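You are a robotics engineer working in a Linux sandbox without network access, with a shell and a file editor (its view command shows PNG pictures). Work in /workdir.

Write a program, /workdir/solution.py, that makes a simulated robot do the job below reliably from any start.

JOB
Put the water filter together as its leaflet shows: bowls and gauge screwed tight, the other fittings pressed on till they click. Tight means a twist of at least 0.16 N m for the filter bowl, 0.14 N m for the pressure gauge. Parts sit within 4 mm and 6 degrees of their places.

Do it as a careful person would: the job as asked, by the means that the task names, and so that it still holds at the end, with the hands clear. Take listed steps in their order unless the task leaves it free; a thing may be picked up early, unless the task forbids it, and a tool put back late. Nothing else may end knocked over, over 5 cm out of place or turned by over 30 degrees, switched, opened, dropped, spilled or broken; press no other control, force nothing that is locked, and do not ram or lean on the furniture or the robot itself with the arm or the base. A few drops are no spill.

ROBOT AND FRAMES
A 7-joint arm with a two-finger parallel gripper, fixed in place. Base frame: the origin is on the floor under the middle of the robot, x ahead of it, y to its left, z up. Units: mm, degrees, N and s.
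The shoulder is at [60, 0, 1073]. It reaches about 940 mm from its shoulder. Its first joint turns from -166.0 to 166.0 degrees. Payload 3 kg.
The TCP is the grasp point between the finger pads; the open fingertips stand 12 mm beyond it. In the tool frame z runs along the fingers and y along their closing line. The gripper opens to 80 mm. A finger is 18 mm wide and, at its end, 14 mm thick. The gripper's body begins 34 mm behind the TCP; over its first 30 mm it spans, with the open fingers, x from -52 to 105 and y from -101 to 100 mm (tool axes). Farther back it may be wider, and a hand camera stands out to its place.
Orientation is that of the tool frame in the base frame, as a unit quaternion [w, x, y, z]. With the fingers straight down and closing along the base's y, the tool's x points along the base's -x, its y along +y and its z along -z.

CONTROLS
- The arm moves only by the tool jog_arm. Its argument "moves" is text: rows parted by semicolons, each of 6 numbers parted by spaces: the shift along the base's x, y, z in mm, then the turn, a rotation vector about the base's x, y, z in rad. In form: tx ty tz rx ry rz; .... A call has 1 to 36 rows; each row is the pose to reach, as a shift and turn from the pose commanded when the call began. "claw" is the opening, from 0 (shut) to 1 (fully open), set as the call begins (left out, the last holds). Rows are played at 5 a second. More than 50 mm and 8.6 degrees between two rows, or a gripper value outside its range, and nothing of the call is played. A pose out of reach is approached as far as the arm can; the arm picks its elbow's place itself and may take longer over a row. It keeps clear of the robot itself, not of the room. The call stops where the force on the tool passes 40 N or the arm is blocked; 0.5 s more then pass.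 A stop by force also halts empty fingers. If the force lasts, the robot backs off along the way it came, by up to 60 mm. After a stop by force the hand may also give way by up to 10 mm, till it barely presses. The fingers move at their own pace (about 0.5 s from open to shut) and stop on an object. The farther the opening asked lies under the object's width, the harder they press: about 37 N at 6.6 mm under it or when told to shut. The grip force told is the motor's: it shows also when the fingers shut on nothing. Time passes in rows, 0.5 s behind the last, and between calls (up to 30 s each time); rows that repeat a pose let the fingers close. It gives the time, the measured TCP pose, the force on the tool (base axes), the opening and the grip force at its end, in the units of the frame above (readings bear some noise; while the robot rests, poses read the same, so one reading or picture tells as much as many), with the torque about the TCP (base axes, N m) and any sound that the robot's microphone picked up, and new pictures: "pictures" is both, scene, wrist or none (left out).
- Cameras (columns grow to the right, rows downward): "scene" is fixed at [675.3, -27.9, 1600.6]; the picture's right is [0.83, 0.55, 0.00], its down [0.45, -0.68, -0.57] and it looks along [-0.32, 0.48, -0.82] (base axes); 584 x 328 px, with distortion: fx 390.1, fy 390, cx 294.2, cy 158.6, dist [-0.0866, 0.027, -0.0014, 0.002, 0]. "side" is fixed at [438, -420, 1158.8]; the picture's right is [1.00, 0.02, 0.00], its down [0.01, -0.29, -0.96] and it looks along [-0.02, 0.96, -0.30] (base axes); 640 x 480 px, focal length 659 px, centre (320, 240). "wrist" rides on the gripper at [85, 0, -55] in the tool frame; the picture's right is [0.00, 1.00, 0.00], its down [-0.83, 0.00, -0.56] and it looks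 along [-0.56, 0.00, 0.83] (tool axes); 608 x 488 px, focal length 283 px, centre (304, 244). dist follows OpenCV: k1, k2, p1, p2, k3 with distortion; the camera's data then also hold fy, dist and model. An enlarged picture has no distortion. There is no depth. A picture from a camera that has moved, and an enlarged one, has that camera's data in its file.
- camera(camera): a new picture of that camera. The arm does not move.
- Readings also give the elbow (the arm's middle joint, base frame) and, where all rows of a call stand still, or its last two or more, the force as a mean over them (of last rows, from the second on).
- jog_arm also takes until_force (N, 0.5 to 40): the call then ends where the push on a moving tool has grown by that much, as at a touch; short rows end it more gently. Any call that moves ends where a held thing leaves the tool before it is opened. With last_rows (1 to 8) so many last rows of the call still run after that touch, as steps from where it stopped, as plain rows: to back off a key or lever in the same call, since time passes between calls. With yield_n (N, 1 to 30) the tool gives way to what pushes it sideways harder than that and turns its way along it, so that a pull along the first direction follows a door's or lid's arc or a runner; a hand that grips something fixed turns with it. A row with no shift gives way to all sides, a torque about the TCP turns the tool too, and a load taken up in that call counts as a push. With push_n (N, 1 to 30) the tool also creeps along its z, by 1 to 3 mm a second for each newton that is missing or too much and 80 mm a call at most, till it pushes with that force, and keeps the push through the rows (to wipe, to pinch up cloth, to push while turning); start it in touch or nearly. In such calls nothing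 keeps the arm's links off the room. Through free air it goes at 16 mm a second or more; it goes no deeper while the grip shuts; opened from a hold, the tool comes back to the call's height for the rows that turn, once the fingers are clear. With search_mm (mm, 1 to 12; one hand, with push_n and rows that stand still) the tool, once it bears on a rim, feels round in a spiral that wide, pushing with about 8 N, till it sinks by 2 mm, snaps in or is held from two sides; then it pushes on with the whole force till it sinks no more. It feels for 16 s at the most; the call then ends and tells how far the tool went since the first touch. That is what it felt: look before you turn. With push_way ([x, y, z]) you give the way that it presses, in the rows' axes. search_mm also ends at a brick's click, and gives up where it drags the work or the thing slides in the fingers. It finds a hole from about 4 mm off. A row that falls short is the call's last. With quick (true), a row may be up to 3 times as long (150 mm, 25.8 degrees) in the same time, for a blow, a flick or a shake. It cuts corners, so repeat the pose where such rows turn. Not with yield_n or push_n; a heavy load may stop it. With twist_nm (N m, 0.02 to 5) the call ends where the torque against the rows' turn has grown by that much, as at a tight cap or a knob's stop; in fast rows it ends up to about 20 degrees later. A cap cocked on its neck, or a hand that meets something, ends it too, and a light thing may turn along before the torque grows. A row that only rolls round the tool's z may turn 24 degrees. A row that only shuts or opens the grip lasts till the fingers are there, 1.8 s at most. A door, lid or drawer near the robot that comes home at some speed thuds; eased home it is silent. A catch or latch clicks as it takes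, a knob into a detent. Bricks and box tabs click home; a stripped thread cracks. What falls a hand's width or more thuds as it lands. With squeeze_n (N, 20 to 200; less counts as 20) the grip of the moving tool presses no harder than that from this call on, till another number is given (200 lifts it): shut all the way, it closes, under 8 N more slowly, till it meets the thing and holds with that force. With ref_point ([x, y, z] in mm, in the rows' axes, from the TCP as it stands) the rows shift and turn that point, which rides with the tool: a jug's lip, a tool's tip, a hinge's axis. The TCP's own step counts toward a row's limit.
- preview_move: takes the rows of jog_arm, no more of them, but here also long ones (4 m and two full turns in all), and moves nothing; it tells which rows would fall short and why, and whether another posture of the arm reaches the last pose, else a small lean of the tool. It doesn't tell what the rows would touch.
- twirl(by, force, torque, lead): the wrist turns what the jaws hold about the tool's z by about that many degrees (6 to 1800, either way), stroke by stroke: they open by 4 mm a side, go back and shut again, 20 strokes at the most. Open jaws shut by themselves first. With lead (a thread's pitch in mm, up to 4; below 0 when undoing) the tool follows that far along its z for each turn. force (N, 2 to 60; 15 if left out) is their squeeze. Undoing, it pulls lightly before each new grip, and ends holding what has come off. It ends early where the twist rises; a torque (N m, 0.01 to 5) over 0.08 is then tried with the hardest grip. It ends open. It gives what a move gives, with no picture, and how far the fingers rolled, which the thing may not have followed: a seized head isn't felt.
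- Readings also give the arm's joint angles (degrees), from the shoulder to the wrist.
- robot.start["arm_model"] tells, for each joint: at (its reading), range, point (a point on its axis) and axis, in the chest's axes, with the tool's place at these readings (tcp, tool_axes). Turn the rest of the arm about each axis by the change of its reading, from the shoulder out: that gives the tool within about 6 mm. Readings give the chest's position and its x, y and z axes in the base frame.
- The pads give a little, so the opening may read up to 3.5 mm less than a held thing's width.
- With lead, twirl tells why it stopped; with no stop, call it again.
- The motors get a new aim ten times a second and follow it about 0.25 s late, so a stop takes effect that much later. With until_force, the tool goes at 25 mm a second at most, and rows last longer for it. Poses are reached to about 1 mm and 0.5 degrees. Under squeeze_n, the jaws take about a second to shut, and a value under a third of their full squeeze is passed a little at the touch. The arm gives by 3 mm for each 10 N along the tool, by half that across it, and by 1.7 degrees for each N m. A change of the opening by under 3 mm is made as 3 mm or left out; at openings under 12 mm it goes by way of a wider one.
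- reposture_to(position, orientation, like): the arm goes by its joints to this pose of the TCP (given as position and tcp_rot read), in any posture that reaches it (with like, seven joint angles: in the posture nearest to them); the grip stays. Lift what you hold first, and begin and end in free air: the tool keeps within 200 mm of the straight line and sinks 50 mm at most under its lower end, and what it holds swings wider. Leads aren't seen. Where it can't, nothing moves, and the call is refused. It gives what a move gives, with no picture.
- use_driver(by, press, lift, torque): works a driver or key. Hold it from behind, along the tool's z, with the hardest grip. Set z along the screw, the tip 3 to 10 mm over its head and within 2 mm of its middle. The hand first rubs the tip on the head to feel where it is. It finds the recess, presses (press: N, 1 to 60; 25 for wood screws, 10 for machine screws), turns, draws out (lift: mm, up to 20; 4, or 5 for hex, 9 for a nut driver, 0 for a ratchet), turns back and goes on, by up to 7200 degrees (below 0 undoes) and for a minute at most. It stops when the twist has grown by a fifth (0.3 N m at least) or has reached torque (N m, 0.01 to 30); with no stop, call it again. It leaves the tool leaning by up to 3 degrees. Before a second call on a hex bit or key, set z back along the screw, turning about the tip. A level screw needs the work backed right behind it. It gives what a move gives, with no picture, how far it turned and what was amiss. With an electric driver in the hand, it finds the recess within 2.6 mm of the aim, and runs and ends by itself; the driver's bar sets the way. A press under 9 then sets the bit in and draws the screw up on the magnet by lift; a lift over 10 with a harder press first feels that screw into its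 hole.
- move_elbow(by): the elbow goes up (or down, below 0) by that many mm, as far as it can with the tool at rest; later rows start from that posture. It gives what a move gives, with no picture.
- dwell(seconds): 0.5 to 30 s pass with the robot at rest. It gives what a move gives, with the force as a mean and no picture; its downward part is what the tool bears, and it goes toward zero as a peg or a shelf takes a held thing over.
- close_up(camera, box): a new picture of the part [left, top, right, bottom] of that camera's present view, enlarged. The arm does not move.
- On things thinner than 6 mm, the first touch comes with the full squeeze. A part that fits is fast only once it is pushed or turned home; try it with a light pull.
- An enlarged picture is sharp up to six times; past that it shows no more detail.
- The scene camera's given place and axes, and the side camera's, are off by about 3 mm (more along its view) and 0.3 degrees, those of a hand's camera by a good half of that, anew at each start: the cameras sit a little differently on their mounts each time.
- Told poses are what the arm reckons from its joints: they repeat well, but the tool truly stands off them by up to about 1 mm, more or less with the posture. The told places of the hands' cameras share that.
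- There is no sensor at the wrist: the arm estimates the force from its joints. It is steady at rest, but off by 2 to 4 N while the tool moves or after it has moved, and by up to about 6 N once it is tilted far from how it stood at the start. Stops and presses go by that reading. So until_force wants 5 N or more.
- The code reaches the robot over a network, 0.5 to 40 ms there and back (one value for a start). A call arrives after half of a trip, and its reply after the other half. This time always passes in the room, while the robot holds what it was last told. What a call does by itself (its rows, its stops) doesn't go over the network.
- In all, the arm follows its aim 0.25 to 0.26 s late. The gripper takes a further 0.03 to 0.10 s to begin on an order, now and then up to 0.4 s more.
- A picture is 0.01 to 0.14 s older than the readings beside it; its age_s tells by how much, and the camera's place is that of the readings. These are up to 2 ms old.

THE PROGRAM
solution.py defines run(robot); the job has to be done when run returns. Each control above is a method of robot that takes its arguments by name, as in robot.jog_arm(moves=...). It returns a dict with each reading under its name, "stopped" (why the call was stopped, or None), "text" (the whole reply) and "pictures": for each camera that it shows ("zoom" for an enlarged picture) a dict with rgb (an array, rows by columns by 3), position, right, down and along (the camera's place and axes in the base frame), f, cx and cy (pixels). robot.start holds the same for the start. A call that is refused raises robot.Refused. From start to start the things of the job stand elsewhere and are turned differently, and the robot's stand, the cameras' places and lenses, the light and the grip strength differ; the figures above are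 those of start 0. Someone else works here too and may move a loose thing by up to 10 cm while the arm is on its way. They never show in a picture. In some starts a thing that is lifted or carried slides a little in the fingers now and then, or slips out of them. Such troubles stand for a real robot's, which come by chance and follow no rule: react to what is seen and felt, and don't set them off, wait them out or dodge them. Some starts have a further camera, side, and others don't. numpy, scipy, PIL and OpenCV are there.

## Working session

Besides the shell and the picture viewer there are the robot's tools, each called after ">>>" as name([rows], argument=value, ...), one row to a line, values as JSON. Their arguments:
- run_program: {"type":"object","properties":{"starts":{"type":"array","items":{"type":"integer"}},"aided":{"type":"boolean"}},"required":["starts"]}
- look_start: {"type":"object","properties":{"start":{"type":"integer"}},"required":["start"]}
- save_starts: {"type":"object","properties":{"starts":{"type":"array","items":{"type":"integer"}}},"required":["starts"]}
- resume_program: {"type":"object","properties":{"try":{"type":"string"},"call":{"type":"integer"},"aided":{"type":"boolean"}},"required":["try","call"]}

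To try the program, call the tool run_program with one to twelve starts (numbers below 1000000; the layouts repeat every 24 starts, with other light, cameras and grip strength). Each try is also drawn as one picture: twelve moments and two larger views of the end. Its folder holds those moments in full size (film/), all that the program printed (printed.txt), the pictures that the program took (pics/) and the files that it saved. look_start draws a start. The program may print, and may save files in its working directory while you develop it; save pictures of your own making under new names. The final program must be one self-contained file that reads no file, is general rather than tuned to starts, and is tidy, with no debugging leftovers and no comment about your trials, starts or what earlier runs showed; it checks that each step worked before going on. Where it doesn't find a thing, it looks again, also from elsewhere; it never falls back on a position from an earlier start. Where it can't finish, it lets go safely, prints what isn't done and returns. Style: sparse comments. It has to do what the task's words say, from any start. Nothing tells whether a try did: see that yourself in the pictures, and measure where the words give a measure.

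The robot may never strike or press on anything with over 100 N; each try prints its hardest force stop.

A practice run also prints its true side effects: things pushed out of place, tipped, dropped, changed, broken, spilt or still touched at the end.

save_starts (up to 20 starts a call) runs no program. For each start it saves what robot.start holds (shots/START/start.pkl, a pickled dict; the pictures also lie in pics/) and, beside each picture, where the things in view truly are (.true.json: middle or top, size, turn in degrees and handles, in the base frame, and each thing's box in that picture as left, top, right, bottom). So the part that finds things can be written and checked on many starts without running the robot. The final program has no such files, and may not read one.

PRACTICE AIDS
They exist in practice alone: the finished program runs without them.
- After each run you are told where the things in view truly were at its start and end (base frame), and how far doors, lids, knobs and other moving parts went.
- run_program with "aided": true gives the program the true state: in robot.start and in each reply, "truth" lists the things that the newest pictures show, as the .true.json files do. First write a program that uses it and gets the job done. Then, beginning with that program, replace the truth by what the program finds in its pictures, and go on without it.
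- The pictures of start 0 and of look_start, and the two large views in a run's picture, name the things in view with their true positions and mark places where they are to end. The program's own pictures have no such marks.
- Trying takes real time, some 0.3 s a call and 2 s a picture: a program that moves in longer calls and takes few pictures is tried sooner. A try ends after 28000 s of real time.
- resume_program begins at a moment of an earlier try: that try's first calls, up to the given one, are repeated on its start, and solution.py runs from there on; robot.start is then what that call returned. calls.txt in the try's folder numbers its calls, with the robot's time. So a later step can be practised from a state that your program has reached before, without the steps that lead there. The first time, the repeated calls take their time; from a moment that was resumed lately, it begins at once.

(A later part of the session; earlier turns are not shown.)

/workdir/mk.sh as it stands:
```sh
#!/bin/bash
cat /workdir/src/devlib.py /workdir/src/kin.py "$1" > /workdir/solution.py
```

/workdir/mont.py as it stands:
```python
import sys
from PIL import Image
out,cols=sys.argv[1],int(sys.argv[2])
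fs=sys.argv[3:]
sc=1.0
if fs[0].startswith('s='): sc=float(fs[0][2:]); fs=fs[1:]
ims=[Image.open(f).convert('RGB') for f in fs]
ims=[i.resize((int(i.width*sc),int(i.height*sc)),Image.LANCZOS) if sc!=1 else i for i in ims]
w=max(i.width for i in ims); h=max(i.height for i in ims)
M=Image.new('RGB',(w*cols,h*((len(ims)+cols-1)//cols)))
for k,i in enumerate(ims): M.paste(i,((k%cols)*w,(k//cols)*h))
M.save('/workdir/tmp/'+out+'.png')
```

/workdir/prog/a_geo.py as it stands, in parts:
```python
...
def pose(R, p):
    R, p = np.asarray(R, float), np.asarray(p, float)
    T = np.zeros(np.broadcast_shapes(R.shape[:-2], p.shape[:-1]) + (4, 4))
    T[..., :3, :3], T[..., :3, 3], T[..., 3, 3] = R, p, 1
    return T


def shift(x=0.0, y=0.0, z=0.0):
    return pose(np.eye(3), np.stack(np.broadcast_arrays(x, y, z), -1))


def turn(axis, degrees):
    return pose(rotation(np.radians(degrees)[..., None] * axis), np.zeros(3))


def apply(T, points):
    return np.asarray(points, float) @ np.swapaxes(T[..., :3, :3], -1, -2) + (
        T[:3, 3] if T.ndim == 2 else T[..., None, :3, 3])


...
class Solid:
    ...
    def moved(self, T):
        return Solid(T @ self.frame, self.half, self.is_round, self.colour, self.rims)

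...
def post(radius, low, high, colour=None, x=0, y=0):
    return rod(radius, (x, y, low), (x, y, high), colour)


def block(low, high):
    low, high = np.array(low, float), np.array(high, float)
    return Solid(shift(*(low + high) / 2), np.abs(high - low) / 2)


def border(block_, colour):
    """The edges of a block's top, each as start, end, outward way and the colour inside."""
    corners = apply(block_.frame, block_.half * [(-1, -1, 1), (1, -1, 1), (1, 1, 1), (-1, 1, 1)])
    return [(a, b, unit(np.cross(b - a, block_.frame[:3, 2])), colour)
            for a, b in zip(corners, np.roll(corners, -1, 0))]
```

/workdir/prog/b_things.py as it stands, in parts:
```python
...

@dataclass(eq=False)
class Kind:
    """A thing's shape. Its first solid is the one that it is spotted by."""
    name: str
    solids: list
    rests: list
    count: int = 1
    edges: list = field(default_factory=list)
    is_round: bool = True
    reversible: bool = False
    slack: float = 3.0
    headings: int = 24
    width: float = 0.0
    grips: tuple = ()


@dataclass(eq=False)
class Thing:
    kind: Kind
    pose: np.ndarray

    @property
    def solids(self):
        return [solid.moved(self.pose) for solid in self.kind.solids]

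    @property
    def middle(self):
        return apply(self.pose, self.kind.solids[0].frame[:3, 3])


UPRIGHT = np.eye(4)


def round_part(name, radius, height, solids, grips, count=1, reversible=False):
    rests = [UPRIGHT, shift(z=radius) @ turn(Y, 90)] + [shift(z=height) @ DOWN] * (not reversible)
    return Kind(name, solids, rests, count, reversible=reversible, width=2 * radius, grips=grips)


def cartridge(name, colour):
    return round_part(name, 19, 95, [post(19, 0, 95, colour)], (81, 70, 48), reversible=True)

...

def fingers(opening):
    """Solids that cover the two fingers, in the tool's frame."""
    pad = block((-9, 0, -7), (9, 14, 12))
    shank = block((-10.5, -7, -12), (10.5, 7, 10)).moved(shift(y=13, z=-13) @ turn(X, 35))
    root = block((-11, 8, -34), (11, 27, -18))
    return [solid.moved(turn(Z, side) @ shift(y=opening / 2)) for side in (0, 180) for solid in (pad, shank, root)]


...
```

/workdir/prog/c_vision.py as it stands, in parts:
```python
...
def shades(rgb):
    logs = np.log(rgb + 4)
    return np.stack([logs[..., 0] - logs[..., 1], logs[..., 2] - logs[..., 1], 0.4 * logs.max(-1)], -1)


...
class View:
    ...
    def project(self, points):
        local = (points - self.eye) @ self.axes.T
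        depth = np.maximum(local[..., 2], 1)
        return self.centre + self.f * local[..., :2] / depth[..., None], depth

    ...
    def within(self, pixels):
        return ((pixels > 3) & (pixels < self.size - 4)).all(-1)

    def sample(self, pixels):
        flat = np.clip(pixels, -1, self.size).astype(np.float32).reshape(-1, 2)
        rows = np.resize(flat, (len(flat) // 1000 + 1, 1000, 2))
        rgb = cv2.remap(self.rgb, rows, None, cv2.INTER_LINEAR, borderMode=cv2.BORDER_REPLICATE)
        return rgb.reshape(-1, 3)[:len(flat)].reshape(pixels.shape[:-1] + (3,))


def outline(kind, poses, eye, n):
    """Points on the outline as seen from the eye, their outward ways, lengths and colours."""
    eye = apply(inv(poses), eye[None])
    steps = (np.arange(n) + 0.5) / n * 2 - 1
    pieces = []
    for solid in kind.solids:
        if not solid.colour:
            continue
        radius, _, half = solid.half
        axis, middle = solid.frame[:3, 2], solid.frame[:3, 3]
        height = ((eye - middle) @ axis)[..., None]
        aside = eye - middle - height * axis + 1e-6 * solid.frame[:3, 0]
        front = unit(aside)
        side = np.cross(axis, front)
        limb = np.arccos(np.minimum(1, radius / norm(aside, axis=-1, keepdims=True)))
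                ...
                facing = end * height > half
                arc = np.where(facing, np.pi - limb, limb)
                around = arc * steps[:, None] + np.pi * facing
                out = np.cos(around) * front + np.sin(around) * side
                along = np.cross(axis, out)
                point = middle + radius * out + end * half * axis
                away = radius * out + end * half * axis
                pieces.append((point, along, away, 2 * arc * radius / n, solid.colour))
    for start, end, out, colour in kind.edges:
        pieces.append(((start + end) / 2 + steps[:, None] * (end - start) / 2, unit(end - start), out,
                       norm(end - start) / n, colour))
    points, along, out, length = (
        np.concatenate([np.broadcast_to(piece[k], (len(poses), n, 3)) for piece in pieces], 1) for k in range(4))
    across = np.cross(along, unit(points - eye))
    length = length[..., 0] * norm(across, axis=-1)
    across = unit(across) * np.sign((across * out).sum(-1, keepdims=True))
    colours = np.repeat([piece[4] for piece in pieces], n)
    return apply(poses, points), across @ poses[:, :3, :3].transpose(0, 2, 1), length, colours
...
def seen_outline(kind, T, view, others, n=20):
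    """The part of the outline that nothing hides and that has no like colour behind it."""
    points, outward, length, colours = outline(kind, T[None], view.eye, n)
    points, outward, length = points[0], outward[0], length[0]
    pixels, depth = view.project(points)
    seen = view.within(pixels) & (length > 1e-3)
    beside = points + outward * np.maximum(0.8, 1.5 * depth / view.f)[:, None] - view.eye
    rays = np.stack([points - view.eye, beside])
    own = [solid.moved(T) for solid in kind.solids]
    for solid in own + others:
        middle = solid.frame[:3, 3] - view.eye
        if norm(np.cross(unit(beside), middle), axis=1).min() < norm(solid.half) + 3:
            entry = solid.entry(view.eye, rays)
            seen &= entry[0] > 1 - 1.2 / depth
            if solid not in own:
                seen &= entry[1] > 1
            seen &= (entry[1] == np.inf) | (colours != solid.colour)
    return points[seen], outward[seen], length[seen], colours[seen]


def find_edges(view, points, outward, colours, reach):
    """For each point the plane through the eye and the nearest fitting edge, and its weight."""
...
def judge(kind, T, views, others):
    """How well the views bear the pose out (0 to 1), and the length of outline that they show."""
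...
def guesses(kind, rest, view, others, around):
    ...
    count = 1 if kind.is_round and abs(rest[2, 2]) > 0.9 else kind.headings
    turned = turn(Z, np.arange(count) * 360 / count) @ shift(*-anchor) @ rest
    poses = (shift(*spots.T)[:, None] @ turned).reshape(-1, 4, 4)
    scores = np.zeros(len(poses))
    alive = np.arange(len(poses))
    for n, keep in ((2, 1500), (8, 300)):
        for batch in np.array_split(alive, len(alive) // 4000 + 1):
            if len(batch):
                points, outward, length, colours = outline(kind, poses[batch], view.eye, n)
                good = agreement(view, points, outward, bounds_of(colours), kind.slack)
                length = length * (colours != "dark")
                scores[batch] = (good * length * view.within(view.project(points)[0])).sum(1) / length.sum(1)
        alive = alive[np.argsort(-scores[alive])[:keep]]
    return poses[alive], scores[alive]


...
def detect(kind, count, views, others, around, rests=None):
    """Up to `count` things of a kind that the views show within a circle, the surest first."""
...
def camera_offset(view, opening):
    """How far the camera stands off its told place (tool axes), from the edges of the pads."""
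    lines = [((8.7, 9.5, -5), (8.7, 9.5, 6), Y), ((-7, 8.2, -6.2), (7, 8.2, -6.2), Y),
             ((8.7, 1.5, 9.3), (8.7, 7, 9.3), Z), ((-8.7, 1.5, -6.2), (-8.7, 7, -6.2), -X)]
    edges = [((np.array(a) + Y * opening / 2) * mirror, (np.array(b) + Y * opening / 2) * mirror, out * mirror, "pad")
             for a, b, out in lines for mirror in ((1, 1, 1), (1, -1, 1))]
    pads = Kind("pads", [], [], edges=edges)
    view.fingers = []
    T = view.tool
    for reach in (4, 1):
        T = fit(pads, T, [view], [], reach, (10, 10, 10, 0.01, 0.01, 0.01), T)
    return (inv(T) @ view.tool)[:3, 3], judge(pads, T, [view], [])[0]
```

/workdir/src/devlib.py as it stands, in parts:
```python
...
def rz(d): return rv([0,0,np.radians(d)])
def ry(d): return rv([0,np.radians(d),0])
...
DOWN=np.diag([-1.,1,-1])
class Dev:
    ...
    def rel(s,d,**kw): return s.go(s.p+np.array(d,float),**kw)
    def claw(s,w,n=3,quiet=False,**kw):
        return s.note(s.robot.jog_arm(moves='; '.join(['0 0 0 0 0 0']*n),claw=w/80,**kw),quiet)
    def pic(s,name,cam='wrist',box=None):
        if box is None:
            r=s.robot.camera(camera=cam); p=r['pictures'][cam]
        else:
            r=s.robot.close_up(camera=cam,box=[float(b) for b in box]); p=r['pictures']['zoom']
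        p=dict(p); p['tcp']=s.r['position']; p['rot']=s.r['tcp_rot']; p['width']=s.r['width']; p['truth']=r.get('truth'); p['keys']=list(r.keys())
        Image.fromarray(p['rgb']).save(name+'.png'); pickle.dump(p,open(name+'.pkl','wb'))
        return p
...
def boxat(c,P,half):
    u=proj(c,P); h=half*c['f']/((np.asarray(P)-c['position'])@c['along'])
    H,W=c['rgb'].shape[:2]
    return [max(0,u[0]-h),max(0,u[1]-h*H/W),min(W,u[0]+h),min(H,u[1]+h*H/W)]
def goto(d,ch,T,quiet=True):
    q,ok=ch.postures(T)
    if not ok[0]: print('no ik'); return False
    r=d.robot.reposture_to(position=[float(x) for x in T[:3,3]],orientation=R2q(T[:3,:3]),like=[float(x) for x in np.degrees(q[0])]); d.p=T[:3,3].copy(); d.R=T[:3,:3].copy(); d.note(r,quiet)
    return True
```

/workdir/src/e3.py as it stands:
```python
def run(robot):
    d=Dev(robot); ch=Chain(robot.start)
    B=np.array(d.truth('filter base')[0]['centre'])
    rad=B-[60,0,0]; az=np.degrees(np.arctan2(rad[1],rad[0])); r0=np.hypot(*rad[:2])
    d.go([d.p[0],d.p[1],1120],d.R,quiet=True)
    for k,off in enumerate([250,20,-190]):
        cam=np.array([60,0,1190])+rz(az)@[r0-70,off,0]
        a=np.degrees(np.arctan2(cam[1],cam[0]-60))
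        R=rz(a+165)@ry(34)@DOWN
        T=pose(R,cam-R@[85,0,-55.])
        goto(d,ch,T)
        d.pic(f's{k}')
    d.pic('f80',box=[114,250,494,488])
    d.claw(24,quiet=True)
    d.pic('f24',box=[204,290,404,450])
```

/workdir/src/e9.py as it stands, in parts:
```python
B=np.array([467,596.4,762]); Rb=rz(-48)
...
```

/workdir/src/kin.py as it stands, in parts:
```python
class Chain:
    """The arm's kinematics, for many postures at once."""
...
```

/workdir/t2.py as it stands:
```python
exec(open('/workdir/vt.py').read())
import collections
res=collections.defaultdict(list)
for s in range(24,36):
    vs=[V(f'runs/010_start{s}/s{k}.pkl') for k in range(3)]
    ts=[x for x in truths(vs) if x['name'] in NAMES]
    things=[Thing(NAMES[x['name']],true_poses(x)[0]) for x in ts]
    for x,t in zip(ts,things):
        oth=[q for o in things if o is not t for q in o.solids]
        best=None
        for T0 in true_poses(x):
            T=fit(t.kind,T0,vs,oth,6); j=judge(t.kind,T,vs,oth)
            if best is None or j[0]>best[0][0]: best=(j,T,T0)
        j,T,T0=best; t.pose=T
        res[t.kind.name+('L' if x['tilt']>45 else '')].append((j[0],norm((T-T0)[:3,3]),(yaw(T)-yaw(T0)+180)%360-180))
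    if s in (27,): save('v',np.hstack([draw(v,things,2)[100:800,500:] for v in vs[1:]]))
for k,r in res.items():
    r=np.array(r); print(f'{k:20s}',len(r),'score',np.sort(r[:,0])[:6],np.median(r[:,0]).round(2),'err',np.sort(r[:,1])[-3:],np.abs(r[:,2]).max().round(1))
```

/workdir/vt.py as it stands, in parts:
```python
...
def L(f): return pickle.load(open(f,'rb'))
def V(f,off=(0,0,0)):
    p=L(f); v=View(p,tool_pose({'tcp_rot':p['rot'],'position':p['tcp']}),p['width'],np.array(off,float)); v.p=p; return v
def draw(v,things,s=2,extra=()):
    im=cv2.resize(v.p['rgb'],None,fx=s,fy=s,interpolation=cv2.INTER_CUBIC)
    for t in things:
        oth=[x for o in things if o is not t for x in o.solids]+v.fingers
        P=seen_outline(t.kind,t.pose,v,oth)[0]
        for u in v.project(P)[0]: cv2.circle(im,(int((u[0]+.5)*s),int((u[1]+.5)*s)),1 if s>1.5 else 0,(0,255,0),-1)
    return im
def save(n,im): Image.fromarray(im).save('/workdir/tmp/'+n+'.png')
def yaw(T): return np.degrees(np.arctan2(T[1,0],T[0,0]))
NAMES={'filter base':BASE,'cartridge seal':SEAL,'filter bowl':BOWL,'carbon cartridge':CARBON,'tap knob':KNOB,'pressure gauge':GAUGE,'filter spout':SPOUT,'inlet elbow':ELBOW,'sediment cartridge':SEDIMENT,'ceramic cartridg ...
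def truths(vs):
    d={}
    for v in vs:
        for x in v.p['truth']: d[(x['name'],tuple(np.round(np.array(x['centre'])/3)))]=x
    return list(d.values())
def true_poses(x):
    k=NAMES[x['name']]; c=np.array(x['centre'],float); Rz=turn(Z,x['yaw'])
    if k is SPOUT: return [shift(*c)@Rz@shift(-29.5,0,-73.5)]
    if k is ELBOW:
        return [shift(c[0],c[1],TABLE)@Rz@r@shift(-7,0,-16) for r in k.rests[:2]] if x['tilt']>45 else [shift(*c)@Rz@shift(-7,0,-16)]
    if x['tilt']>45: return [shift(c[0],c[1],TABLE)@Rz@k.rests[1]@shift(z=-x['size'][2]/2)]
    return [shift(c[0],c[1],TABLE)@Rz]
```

```bash
cd /workdir; cat > t3.py <<'E'
exec(open('/workdir/vt.py').read())
ims=[]
for s in (32,25):
  for n in ('f80','f24'):
    v=V(f'runs/010_start{s}/{n}.pkl'); o,j=camera_offset(v,v.p['width']); w=v.p['width']
    v=V(f'runs/010_start{s}/{n}.pkl',o)
    im=v.p['rgb'].copy()
    lines = [((8.7, 9.5, -5), (8.7, 9.5, 6), Y), ((-7, 8.2, -6.2), (7, 8.2, -6.2), Y),
             ((8.7, 1.5, 9.3), (8.7, 7, 9.3), Z), ((-8.7, 1.5, -6.2), (-8.7, 7, -6.2), -X)]
    out=[]
    for a,b,d in lines:
        for m in ((1,1,1),(1,-1,1)):
            P=apply(v.tool,(np.linspace(a,b,12)+Y*w/2)*m); D=np.tile(v.tool[:3,:3]@(d*m),(12,1))
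            k=Kind('p',[],[],edges=[(P[0],P[-1],D[0],'pad')])
            P,D,_,c=seen_outline(k,np.eye(4),v,[])
            pl,wt=find_edges(v,P,D,c,0.5)
            r=((v.eye-P)*pl).sum(1)*np.sign((pl*D).sum(1)); out.append(np.median(r))
            for u in v.project(P)[0][::3]: im[int(u[1]+.5),int(u[0]+.5)]=(0,255,0)
    print(s,n,w,np.array(out),v.p['f'],v.p['cx'],v.p['cy'])
    ims.append(im)
save('v',np.vstack([np.hstack(ims[:2]),np.hstack(ims[2:])]))
E
python3 t3.py; sed -n 8,16p src/e3.py
```

```text
32 f80 80.0 [ 0.09 -0.03 -0.13  0.09 -0.11 -0.31 -0.42 -0.09] 452.5 304.0 97.6
32 f24 24.1 [ 0.03  0.   -0.02  0.01 -0.05 -0.26 -0.08 -0.  ] 859.8 304.0 -139.0
25 f80 79.9 [-0.01  0.    0.03  0.01 -0.37 -0.06 -0.01 -0.2 ] 452.5 304.0 97.6
25 f24 24.2 [ 0.02  0.01 -0.01  0.01 -0.14 -0.22 -0.03 -0.07] 859.8 304.0 -139.0
        a=np.degrees(np.arctan2(cam[1],cam[0]-60))
        R=rz(a+165)@ry(34)@DOWN
        T=pose(R,cam-R@[85,0,-55.])
        goto(d,ch,T)
        d.pic(f's{k}')
    d.pic('f80',box=[114,250,494,488])
    d.claw(24,quiet=True)
    d.pic('f24',box=[204,290,404,450])
```

View /workdir/tmp/v.png

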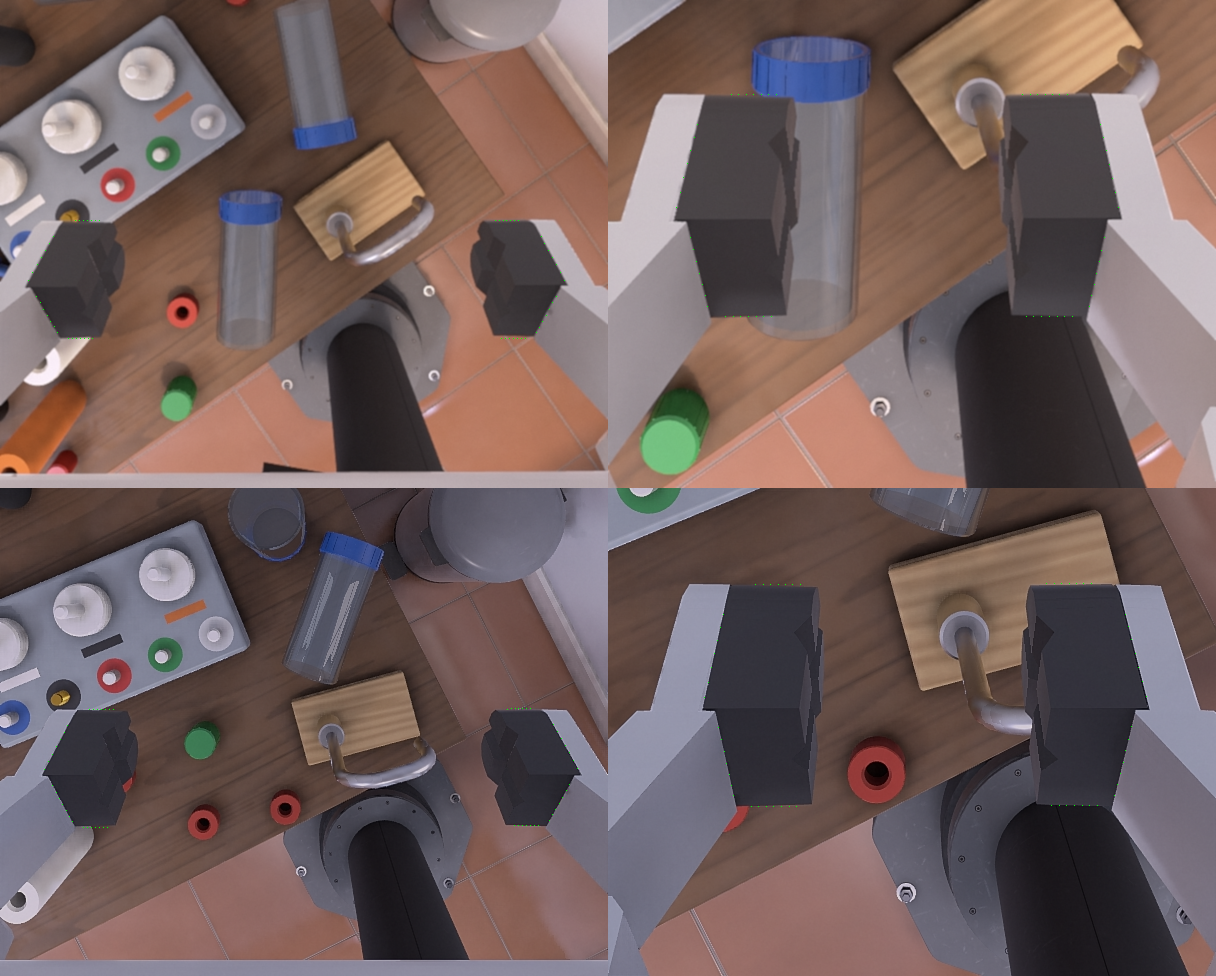

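```bash
cd /workdir; python3 - <<'E'
exec(open('/workdir/vt.py').read())
vs=[V(f'runs/010_start32/s{k}.pkl') for k in range(3)]
for x in truths(vs): print(x['name'],x['centre'],x['yaw'],x['tilt'],end='; ')
E
cat > src/e10.py <<'E'
def run(robot):
    d=Dev(robot); ch=Chain(robot.start)
    k=0
    def fz(w):
        nonlocal k
        d.pic(f'f{k}',box=[114,250,494,488]); k+=1
    fz(80); d.pic('u0'); fz(80)
    for w in (50,24,80):
        d.claw(w,n=5,quiet=True); fz(w)
    tr={}
    for nm,dist,half in (('filter spout',230,110),('inlet elbow',170,35)):
        if nm=='filter spout':
            T=pose(rz(200)@ry(34)@DOWN,[450,200,1100]); goto(d,ch,T); p=d.pic('o1'); fz(80)
            for x in p['truth']: tr[x['name']]=x
        if nm not in tr:
            T=pose(rz(230)@ry(34)@DOWN,[250,400,1100]); goto(d,ch,T); p=d.pic('o2'); fz(80)
            for x in p['truth']: tr[x['name']]=x
        c=np.array(tr[nm]['centre'],float); az=np.degrees(np.arctan2(c[1],c[0]-60))
        for j,(a,t) in enumerate([(0,-5),(-70,-5),(70,-5),(160,0),(0,34)]):
            R=rz(az+a)@ry(t)@DOWN
            along=R@np.array([-0.5627,0,0.8267]); P=c-along*(dist+(40 if j==4 else 0))-R@np.array([85,0,-55.])
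            P[2]=max(P[2],935 if 'spout' in nm else 850)
            if not goto(d,ch,pose(R,P)): continue
            d.rel([0,0,0],hold=1,quiet=True)
            cam={'position':P+R@[85,0,-55.],'right':R[:,1],'down':R@[-.8267,0,-.5627],'along':along,'f':282.8,'cx':304,'cy':244,'rgb':np.zeros((488,608))}
            d.pic(f'{nm[-5:]}{j}',box=boxat(cam,c,half*1.25))
        fz(80); d.rel([0,0,150],quiet=True)
E
./mk.sh src/e10.py
```

```text
filter base [495.0, 431.0, 770.0] -45.0 0; cartridge seal [347.0, 325.0, 736.0] 142.0 0; sediment cartridge [330.0, 417.0, 777.0] 13.0 0; cartridge seal [546.0, 605.0, 736.0] -145.0 0; carbon cartridge [575.0, 537.0, 777.0] 173.0 0; cartridge seal [671.0, 328.0, 736.0] 155.0 0; ceramic cartridge [235.0, 425.0, 777.0] -48.0 0; filter bowl [664.0, 450.0, 758.0] 107.0 90; filter bowl [410.0, 267.0, 758.0] -172.0 90; filter bowl [601.0, 238.0, 758.0] 21.0 90; inlet elbow [350.0, 521.0, 740.0] 71.0 91; pressure gauge [214.0, 497.0, 744.0] 61.0 0; drain cap [172.0, 416.0, 740.0] -100.0 0; tap knob [263.0, 313.0, 742.0] 111.0 0; filter spout [489.0, 169.0, 815.0] -45.0 1; jar lid [173.0, 612.0, 738.0] 45.0 0; spout holder [486.0, 171.0, 743.0] -45.0 0; 
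```

>>> run_program(starts=[32], aided=true)

```text
start 32: the program ran to its end; ended at 61 s after 46 calls; force stops 0; side effects: none; picture: runs/016_start32/film.png
truly, at the start (base frame, mm): filter base middle [495.0, 431.0, 770.0], turned -45.0 degrees; cartridge seal middle [347.0, 325.0, 736.0], turned 142.0 degrees; sediment cartridge middle [330.0, 417.0, 777.0], turned 13.0 degrees; cartridge seal middle [546.0, 605.0, 736.0], turned -145.0 degrees; carbon cartridge middle [575.0, 537.0, 777.0], turned 173.0 degrees; cartridge seal middle [671.0, 328.0, 736.0], turned 155.0 degrees; ceramic cartridge middle [235.0, 425.0, 777.0], turned -48.0 degrees; filter bowl middle [664.0, 450.0, 758.0], turned 107.0 degrees; filter bowl middle [410.0, 267.0, 758.0], turned -172.0 degrees; filter bowl middle [601.0, 238.0, 758.0], turned 21.0 degrees; inlet elbow middle [350.0, 521.0, 740.0], turned 71.0 degrees; pressure gauge middle [214.0, 497.0, 744.0], turned 61.0 degrees; drain cap middle [172.0, 416.0, 740.0], turned -100.0 degrees; tap knob middle [263.0, 313.0, 742.0], turned 111.0 degrees; filter spout middle [489.0, 169.0, 815.0], turned -45.0 degrees; spout holder middle [486.0, 171.0, 743.0], turned -45.0 degrees
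truly, at the end (base frame, mm): filter base middle [495.0, 431.0, 770.0], turned -45.0 degrees; cartridge seal middle [347.0, 325.0, 736.0], turned 142.0 degrees; sediment cartridge middle [330.0, 417.0, 777.0], turned 13.0 degrees; cartridge seal middle [546.0, 605.0, 736.0], turned -145.0 degrees; carbon cartridge middle [575.0, 537.0, 777.0], turned 173.0 degrees; cartridge seal middle [671.0, 328.0, 736.0], turned 155.0 degrees; ceramic cartridge middle [235.0, 425.0, 777.0], turned -48.0 degrees; filter bowl middle [664.0, 450.0, 758.0], turned 107.0 degrees; filter bowl middle [410.0, 267.0, 758.0], turned -172.0 degrees; filter bowl middle [601.0, 238.0, 758.0], turned 21.0 degrees; inlet elbow middle [350.0, 521.0, 740.0], turned 71.0 degrees; pressure gauge middle [214.0, 497.0, 744.0], turned 61.0 degrees; drain cap middle [172.0, 416.0, 740.0], turned -100.0 degrees; tap knob middle [263.0, 313.0, 742.0], turned 111.0 degrees; filter spout middle [489.0, 169.0, 815.0], turned -45.0 degrees; jar lid middle [236.0, 676.0, 738.0], turned 45.0 degrees
```

```bash
cd /workdir; r=$(ls -d runs/*_start32 | tail -1); python3 mont.py v 5 s=0.5 $r/spout?.png $r/elbow?.png; cat > t3.py <<E
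exec(open('/workdir/vt.py').read())
A=np.array([[0,1,0],[-.8268,0,-.5625],[-.5625,0,.8268]])
for f in sorted(glob.glob('$r/[fu][0-9].pkl')):
    v=V(f); o,j=camera_offset(v,v.p['width']); print('  ',f[-8:],v.p['width'],A@o,round(j,2),o)
E
python3 t3.py
```

```text
   2/f0.pkl 80.0 [1.82 0.93 0.95] 0.84 [-1.3   1.82  0.27]
   2/f1.pkl 80.0 [1.72 0.84 0.9 ] 0.84 [-1.2   1.72  0.27]
   2/f2.pkl 50.0 [1.83 1.05 0.76] 0.82 [-1.3   1.83  0.03]
   2/f3.pkl 23.9 [1.83 0.98 0.63] 0.81 [-1.17  1.83 -0.03]
   2/f4.pkl 79.6 [1.83 1.11 0.95] 0.84 [-1.45  1.83  0.17]
   2/f5.pkl 79.6 [0.73 0.75 0.95] 0.82 [-1.16  0.73  0.36]
   2/f6.pkl 79.6 [1.85 1.32 0.99] 0.82 [-1.65  1.85  0.07]
   2/f7.pkl 79.6 [1.83 1.74 1.09] 0.84 [-2.05  1.83 -0.08]
   2/u0.pkl 80.0 [1.86 0.85 0.84] 0.84 [-1.17  1.86  0.21]
```

View /workdir/tmp/v.png

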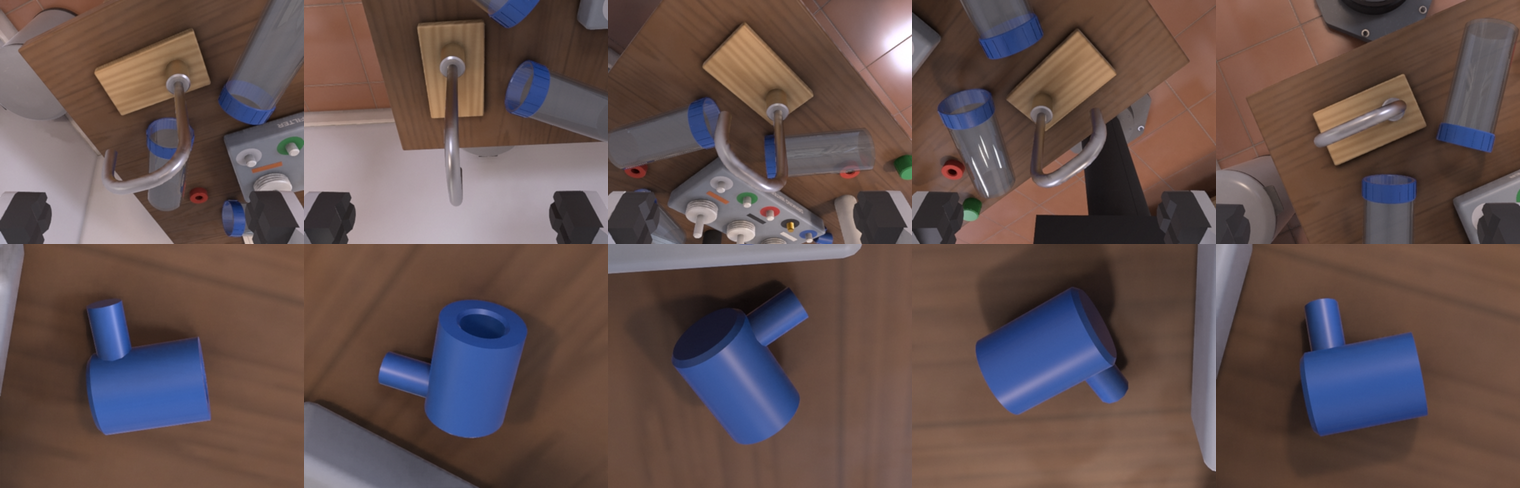

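```bash
cd /workdir
cat >> vt.py <<'E'
def rectv(v,O,ex,ey,xr,yr,s=4,grid=10):
    xs=np.arange(xr[0],xr[1],1/s); ys=np.arange(yr[1],yr[0],-1/s); A,B=np.meshgrid(xs,ys)
    u=v.project(np.array(O,float)+A[...,None]*ex+B[...,None]*ey)[0].astype(np.float32)
    im=cv2.remap(v.p['rgb'],u[...,0],u[...,1],cv2.INTER_CUBIC); o=im.copy()
    for x in range(int(np.ceil(xr[0]/grid))*grid,int(xr[1]),grid): cv2.line(o,(int((x-xr[0])*s),0),(int((x-xr[0])*s),im.shape[0]),(255,255,0) if x%(5*grid)==0 else (0,255,255),1)
    for y in range(int(np.ceil(yr[0]/grid))*grid,int(yr[1]),grid): cv2.line(o,(0,int((yr[1]-y)*s)),(im.shape[1],int((yr[1]-y)*s)),(255,255,0) if y%(5*grid)==0 else (0,255,255),1)
    return cv2.addWeighted(im,.75,o,.25,0)
E
cat > t3.py <<'E'
exec(open('/workdir/vt.py').read())
off=(-1.25,1.83,.2)
vs=[V(f'runs/016_start32/spout{k}.pkl',off) for k in range(5)]
T=shift(489,169,815)@turn(Z,-45)@shift(-29.5,0,-73.5); T=fit(SPOUT,T,vs,[],4); print(T[:3,3],yaw(T))
ims=[rectv(vs[k],T[:3,3],T[:3,0],Z,(-35,95),(-15,160),3.2) for k in (0,2,3)]
ims.append(rectv(vs[4],[*T[:2,3],741],T[:3,1],T[:3,0],(-40,40),(-50,125),3.2))
save('v',np.hstack(ims))
vs=[V(f'runs/016_start32/elbow{k}.pkl',off) for k in range(5)]
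def resid(k,T,vs):
    r=[]
    for v in vs:
        P,D,l,c=seen_outline(k,T,v,v.fingers); pl,wt=find_edges(v,P,D,c,1.0); r.append(np.minimum(np.abs(((v.eye-P)*pl).sum(1)),1)*l/l.sum())
    return np.concatenate(r).sum()/len(vs)
def mk(p): return Kind('e',[post(p[0],0,p[1],'blue'),rod(p[2],(8,0,p[3]),(p[4],0,p[3]),'blue')],[])
Ts=detect(ELBOW,1,[vs[0],vs[4]],[],(np.array([350,521]),100)); T=Ts[0].pose
p=np.array([12,31,4.6,24,26.]); free=(5,5,5,20,20,20)
T=fit(mk(p),T,vs,[],3,free); T=fit(mk(p),T,vs,[],2,free)
for it in range(3):
  for i in range(5):
    c=[]
    for dlt in (-.4,0,.4):
        q=p.copy(); q[i]+=dlt/(it+1); Tq=fit(mk(q),T,vs,[],1.5,free); c.append((resid(mk(q),Tq,vs),tuple(q),Tq))
    e,p,T=min(c,key=lambda x:x[0]); p=np.array(p)
print(p,e); print(T)
E
python3 t3.py
```

```text
[467.28 189.83 741.59] -44.92785513056035
[12.13 30.6   5.13 24.13 26.07] 0.24521176272764017
[[ -0.3    0.09   0.95 336.89]
 [ -0.91   0.28  -0.32 531.28]
 [ -0.29  -0.96  -0.01 742.44]
 [  0.     0.     0.     1.  ]]
```

View /workdir/tmp/v.png

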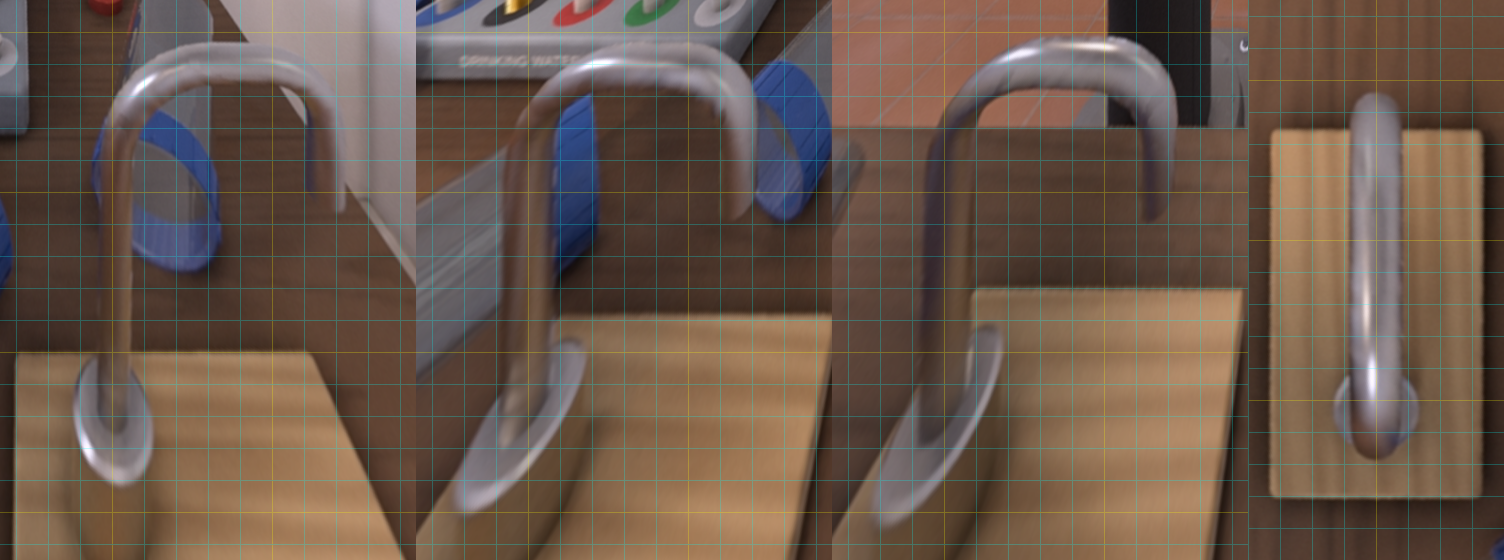

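```bash
cd /workdir; python3 - <<'E'
s=open('prog/b_things.py').read()
a=s.index('@dataclass(eq=False)\nclass Kind'); b=s.index('def fingers')
s=s[:a]+'''@dataclass(eq=False)
class Kind:
    """A thing's shape. It is spotted by its marks, foremost the first; the rest helps in close views."""
    name: str
    marks: list
    details: list = field(default_factory=list)
    rests: list = field(default_factory=lambda: [UPRIGHT])
    edges: list = field(default_factory=list)
    count: int = 1
    is_round: bool = False
    reversible: bool = False
    slack: float = 3.0
    headings: int = 24
    width: float = 0.0
    grips: tuple = ()

    @property
    def solids(self):
        return self.marks + self.details


@dataclass(eq=False)
class Thing:
    kind: Kind
    pose: np.ndarray

    @property
    def solids(self):
        return [solid.moved(self.pose) for solid in self.kind.solids]

    @property
    def middle(self):
        return apply(self.pose, self.kind.solids[0].frame[:3, 3])


UPRIGHT = np.eye(4)


def round_part(name, radius, height, marks, details, grips, count=1, reversible=False):
    rests = [UPRIGHT, shift(z=radius) @ turn(Y, 90)] + [shift(z=height) @ DOWN] * (not reversible)
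    return Kind(name, marks, details, rests, count=count, is_round=True, reversible=reversible,
                width=2 * radius, grips=grips)


def cartridge(name, colour):
    return round_part(name, 19, 95, [post(19, 0, 95, colour)], [], (81, 70, 48), reversible=True)


def fitting(name, radius, height, colour):
    details = [post(radius - 1.5, height - 1.5, height, colour), BORE]
    return round_part(name, radius, height, [post(radius, 0, height - 1.5, colour)], details, (14, 17))


BORE = post(6.5, -0.2, 0.2, "dark")
SEAL = round_part("seal", 15, 12, [post(15, 0, 12, "red")], [], (6, 10, 14), count=3, reversible=True)
SEDIMENT = cartridge("sediment cartridge", "white")
CARBON = cartridge("carbon cartridge", "black")
CERAMIC = cartridge("ceramic cartridge", "orange")
BOWL = round_part("filter bowl", 28.5, 132, [post(29, 0, 18, "blue"), post(28.2, 18, 132, "clear")], [],
                  (120, 112, 100, 66), count=3)
GAUGE = round_part("pressure gauge", 15, 28, [post(13, 27.8, 28.3, "white"), post(15, 0, 24, "black")],
                   [post(15.1, 24, 26.5), BORE], (16, 19, 22))
KNOB = fitting("tap knob", 15, 24, "green")
CAP = fitting("drain cap", 11, 20, "red")
ELBOW = Kind("inlet elbow", [post(12, 0, 30.5, "blue"), rod(5, (11, 0, 24), (26, 0, 24), "blue")],
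             [post(10.5, 30.5, 32, "blue")],
             [shift(z=12) @ turn(Y, 17) @ turn(X, side) for side in (90, -90)] + [UPRIGHT], width=38, grips=(24,))
ARCH = [(0, 0, 115), (3.4, 0, 128), (12.5, 0, 137), (25, 0, 140.5),
        (40, 0, 140.5), (52.5, 0, 137), (61.6, 0, 128), (65, 0, 115)]
SPOUT = Kind("spout",
             [post(12, 27.5, 28.5, "steel")] + [rod(5.2, a, b, "steel", rims=False) for a, b in zip(ARCH, ARCH[1:])],
             [post(12, 0, 27.5, "mirror"), rod(5.2, (0, 0, 28.5), ARCH[0], "mirror", rims=False),
              rod(5.2, ARCH[-1], (65, 0, 96), "mirror", rims=False)],
             [shift(z=11.5)] + [shift(z=12) @ turn(X, side) for side in (93, -93)],
             headings=72, width=10.4, grips=(116,))
HOLDER = Kind("spout holder", [], [block((-30, -33, 0), (85, 33, 11)), post(6, 11, 25)])

DECK, NECK, FRONT_ROW, BACK_ROW = 32.0, 48.0, -42.0, 26.0
STUBS = {"green": 52, "red": 0, "blue": -104, "black": -52, "white": 104}
POSTS = {"white": -85, "black": 0, "orange": 85}
BASE = Kind("filter base",
            [post(16.4, DECK, DECK + 0.5, colour, x, FRONT_ROW) for colour, x in STUBS.items()]
            + [post(24.25, DECK, NECK - 1.5, "white", x, BACK_ROW) for x in POSTS.values()],
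            [post(6.2, DECK, DECK + 14, None, x, FRONT_ROW) for x in STUBS.values()]
            + [post(6.5, DECK, 80, None, x, BACK_ROW) for x in POSTS.values()]
            + [block((-127, -67, 0), (127, 67, DECK))],
            edges=[edge for colour, x in POSTS.items()
                   for edge in border(block((x - 20, -16.2, DECK), (x + 20, -7.2, DECK + 0.5)), colour)],
            slack=6, headings=90, width=48.5, grips=(NECK + 2,))

LEAN = shift(z=2) @ turn(X, 63)
LEAFLET = Kind("leaflet", [],
               [block((-210, 0, -3), (210, 297, 0)).moved(LEAN), block((-210, 20, 0), (210, 193, 25))],
               edges=[edge for k, edge in enumerate(border(block((-210, 0, -3), (210, 90, 0)).moved(LEAN), "white"))
                      if k != 2],
               count=2, slack=7, headings=180)
LIDS = [Kind("jar lid", [post(27.5, 0, 16, colour)], count=8, is_round=True) for colour in ("red", "yellow")]


'''+s[b:]
open('prog/b_things.py','w').write(s)
s=open('prog/c_vision.py').read()
s=s.replace('def outline(kind, poses, eye, n):','def outline(solids, edges, poses, eye, n):').replace('    for solid in kind.solids:\n        if not solid.colour','    for solid in solids:\n        if not solid.colour').replace('in kind.edges:\n        pieces','in edges:\n        pieces')
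s=s.replace('outline(kind, T[None], view.eye, n)','outline(kind.solids, kind.edges, T[None], view.eye, n)').replace('outline(kind, poses[batch], view.eye, n)','outline(kind.marks, kind.edges, poses[batch], view.eye, n)')
s=s.replace('                length = length * (colours != "dark")\n','')
s=s.replace('    "dark": ','    "mirror": ((-3, 3), (-3, 3), (1, 256)),\n    "dark": ')
s=s.replace('Kind("pads", [], [], edges=edges)','Kind("pads", [], edges=edges)')
open('prog/c_vision.py','w').write(s)
s=open('vt.py').read()
s=s.replace("return [shift(c[0],c[1],TABLE)@Rz@k.rests[1]@shift(z=-x['size'][2]/2)]","return [shift(c[0],c[1],TABLE)@Rz@turn(Z,a)@k.rests[1]@shift(z=-x['size'][2]/2) for a in (0,180)]")
s=s.replace("def V(f,off=(0,0,0)):\n","OFFS=L('/workdir/tmp/offs.pkl')\ndef V(f,off=None):\n    if off is None: off=OFFS.get(int(f.split('start')[1].split('/')[0]),(0,0,0)) if '010_' in f else (0,0,0)\n")
s=s.replace("return [shift(c[0],c[1],TABLE)@Rz@r@shift(-7,0,-16) for r in k.rests[:2]]","return [shift(c[0],c[1],TABLE)@Rz@turn(Z,a)@r@shift(-7,0,-16) for r in k.rests[:2] for a in (0,180)]")
open('vt.py','w').write(s)
s=open('t2.py').read()
s=s.replace("    if s in (27,)","""        if j[0]<0.5:
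            for v in vs[:]:
                u=v.project(t.middle)[0]
                if v.within(u) and len(crops)<36 and judge(t.kind,T,[v],oth)[1]>30:
                    im=draw(v,[t],2); im=cv2.getRectSubPix(im,(170,170),(float(u[0]*2),float(u[1]*2))); cv2.putText(im,f'{s} {j[0]:.2f}',(2,14),0,.5,(255,255,0)); crops.append(im)
    if 0""").replace("for s in range(24,36):","crops=[]\nfor s in range(24,36):")
s+="crops+=[crops[0]*0]*(-len(crops)%9); save('v',np.vstack([np.hstack(crops[i:i+9]) for i in range(0,len(crops),9)]))\n"
open('t2.py','w').write(s)
E
python3 t2.py
```

```text
filter base          12 score [0.66 0.71 0.74 0.74 0.75 0.76] 0.76 err [1.64 1.67 2.11] 0.5
seal                 36 score [0.85 0.86 0.91 0.92 0.94 0.95] 0.96 err [3.06 3.22 3.47] 13.7
sediment cartridge   12 score [0.65 0.7  0.71 0.78 0.79 0.82] 0.83 err [2.03 2.2  2.39] 21.7
carbon cartridge     12 score [0.28 0.31 0.47 0.51 0.56 0.63] 0.71 err [2.15 2.23 2.99] 6.2
ceramic cartridge    12 score [0.7  0.73 0.76 0.83 0.86 0.86] 0.89 err [1.86 1.9  2.03] 12.8
filter bowlL         34 score [0.05 0.07 0.26 0.41 0.51 0.53] 0.69 err [3.01 4.24 4.54] 180.0
inlet elbowL         12 score [0.59 0.71 0.72 0.75 0.79 0.84] 0.84 err [2.13 2.45 3.09] 2.4
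pressure gauge       12 score [0.46 0.54 0.57 0.57 0.61 0.62] 0.62 err [1.96 2.33 2.53] 17.7
drain cap            12 score [0.8  0.86 0.89 0.9  0.91 0.91] 0.92 err [2.44 2.62 3.09] 10.8
tap knob             12 score [0.61 0.84 0.85 0.93 0.93 0.94] 0.94 err [1.88 2.21 2.82] 11.0
spout                12 score [0.61 0.62 0.65 0.65 0.66 0.67] 0.67 err [1.5  1.91 3.1 ] 2.8
filter bowl          2 score [0.45 0.64] 0.55 err [1.33 1.71] 3.1
```

View /workdir/tmp/v.png

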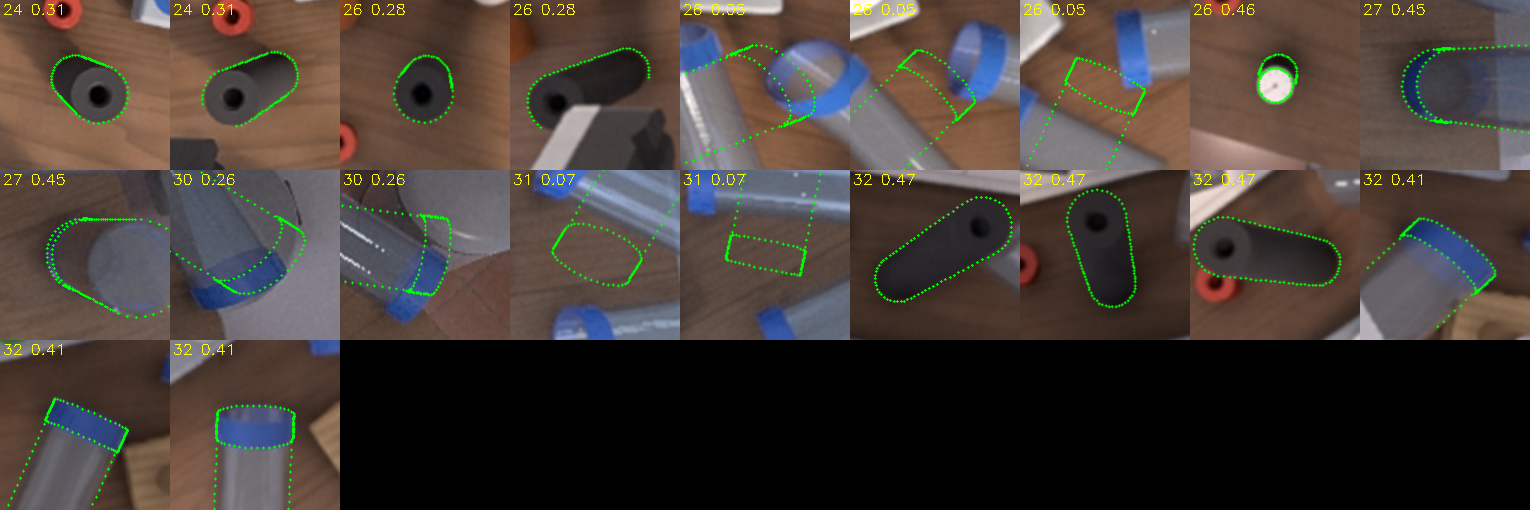

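```bash
cd /workdir; cat > t3.py <<'E'
exec(open('/workdir/vt.py').read())
for s in range(24,36):
    vs=[V(f'runs/010_start{s}/s{k}.pkl') for k in range(3)]
    ts=[x for x in truths(vs) if x['name'] in NAMES]
    out=[]
    def st(c): c=np.array(c); m=np.median(shades(c),0); return f'{m[0]:5.2f} {m[1]:5.2f} {np.median(c.max(1)):3.0f}'
    f=[v.sample(v.project(apply(v.tool,[(8.7,y*(40+12),z) for y in (-1,1) for z in (-3,0,3,6)]))[0]) for v in vs]
    out.append('fing '+' / '.join(st(x) for x in f[1:2]))
    f=[v.sample(v.project(apply(v.tool,[(8.7,y*(40+5),z) for y in (-1,1) for z in (-3,0,3,6)]))[0]) for v in vs]
    out.append('pad '+st(f[1]))
    for nm,col in (('filter base','white'),('carbon cartridge','black'),('filter bowl','clear'),('ceramic cartridge','orange')):
        x=[x for x in ts if x['name']==nm][0]; k=NAMES[nm]
        T=max((fit(k,T,vs,[],6) for T in true_poses(x)),key=lambda T:judge(k,T,vs,[])[0]); c=[]
        for v in vs:
            P,D,l,cl=seen_outline(k,T,v,v.fingers); m=cl==col
            if m.any(): c+=list(v.sample(v.project(P[m]-3*D[m])[0]))
        out.append(col+' '+st(c))
    print(s,' | '.join(out))
E
python3 t3.py
```

```text
24 fing  0.03  0.04 152 | pad  0.06  0.04  53 | white  0.03  0.01 216 | black  0.13 -0.02  69 | clear  0.07  0.01  80 | orange  0.53 -0.48 145
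25 fing -0.00  0.13 163 | pad  0.03  0.16  56 | white  0.03  0.08 171 | black  0.07  0.14  39 | clear  0.08  0.10  73 | orange  0.53 -0.42 132
26 fing  0.05  0.01 178 | pad  0.08  0.01  64 | white  0.06 -0.01 202 | black  0.15 -0.01  50 | clear  0.07  0.01 113 | orange  0.58 -0.53 141
27 fing  0.00  0.09 165 | pad  0.02  0.10  58 | white -0.01  0.04 188 | black  0.06  0.05  45 | clear  0.06  0.05  83 | orange  0.46 -0.47 189
28 fing -0.05  0.06 175 | pad -0.04  0.06  61 | white -0.04  0.03 192 | black  0.04  0.00  56 | clear  0.01  0.05  80 | orange  0.46 -0.50 140
29 fing  0.04  0.04 153 | pad  0.07  0.03  53 | white  0.04  0.01 156 | black  0.11  0.04  37 | clear  0.07  0.05  74 | orange  0.55 -0.51 131
30 fing  0.00  0.07 133 | pad  0.01  0.08  45 | white  0.02  0.02 146 | black  0.06  0.06  34 | clear  0.07  0.04  61 | orange  0.53 -0.50 131
31 fing -0.06  0.11 220 | pad -0.03  0.12  78 | white -0.04  0.07 222 | black  0.02  0.10  68 | clear  0.01  0.09  96 | orange  0.47 -0.41 136
32 fing  0.06  0.03 163 | pad  0.09  0.03  58 | white  0.06 -0.00 177 | black  0.12  0.04  43 | clear  0.12  0.00  87 | orange  0.58 -0.51 139
33 fing -0.00  0.09 175 | pad  0.04  0.10  60 | white  0.01  0.04 187 | black  0.10  0.06  49 | clear  0.08  0.05  79 | orange  0.51 -0.44 171
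34 fing -0.01  0.11 157 | pad  0.01  0.12  54 | white  0.02  0.05 151 | black  0.06  0.10  33 | clear  0.04  0.11  70 | orange  0.53 -0.45 118
35 fing  0.05  0.08 162 | pad  0.08  0.08  57 | white  0.05  0.05 160 | black  0.11  0.07  40 | clear  0.11  0.05  70 | orange  0.55 -0.45 145
```

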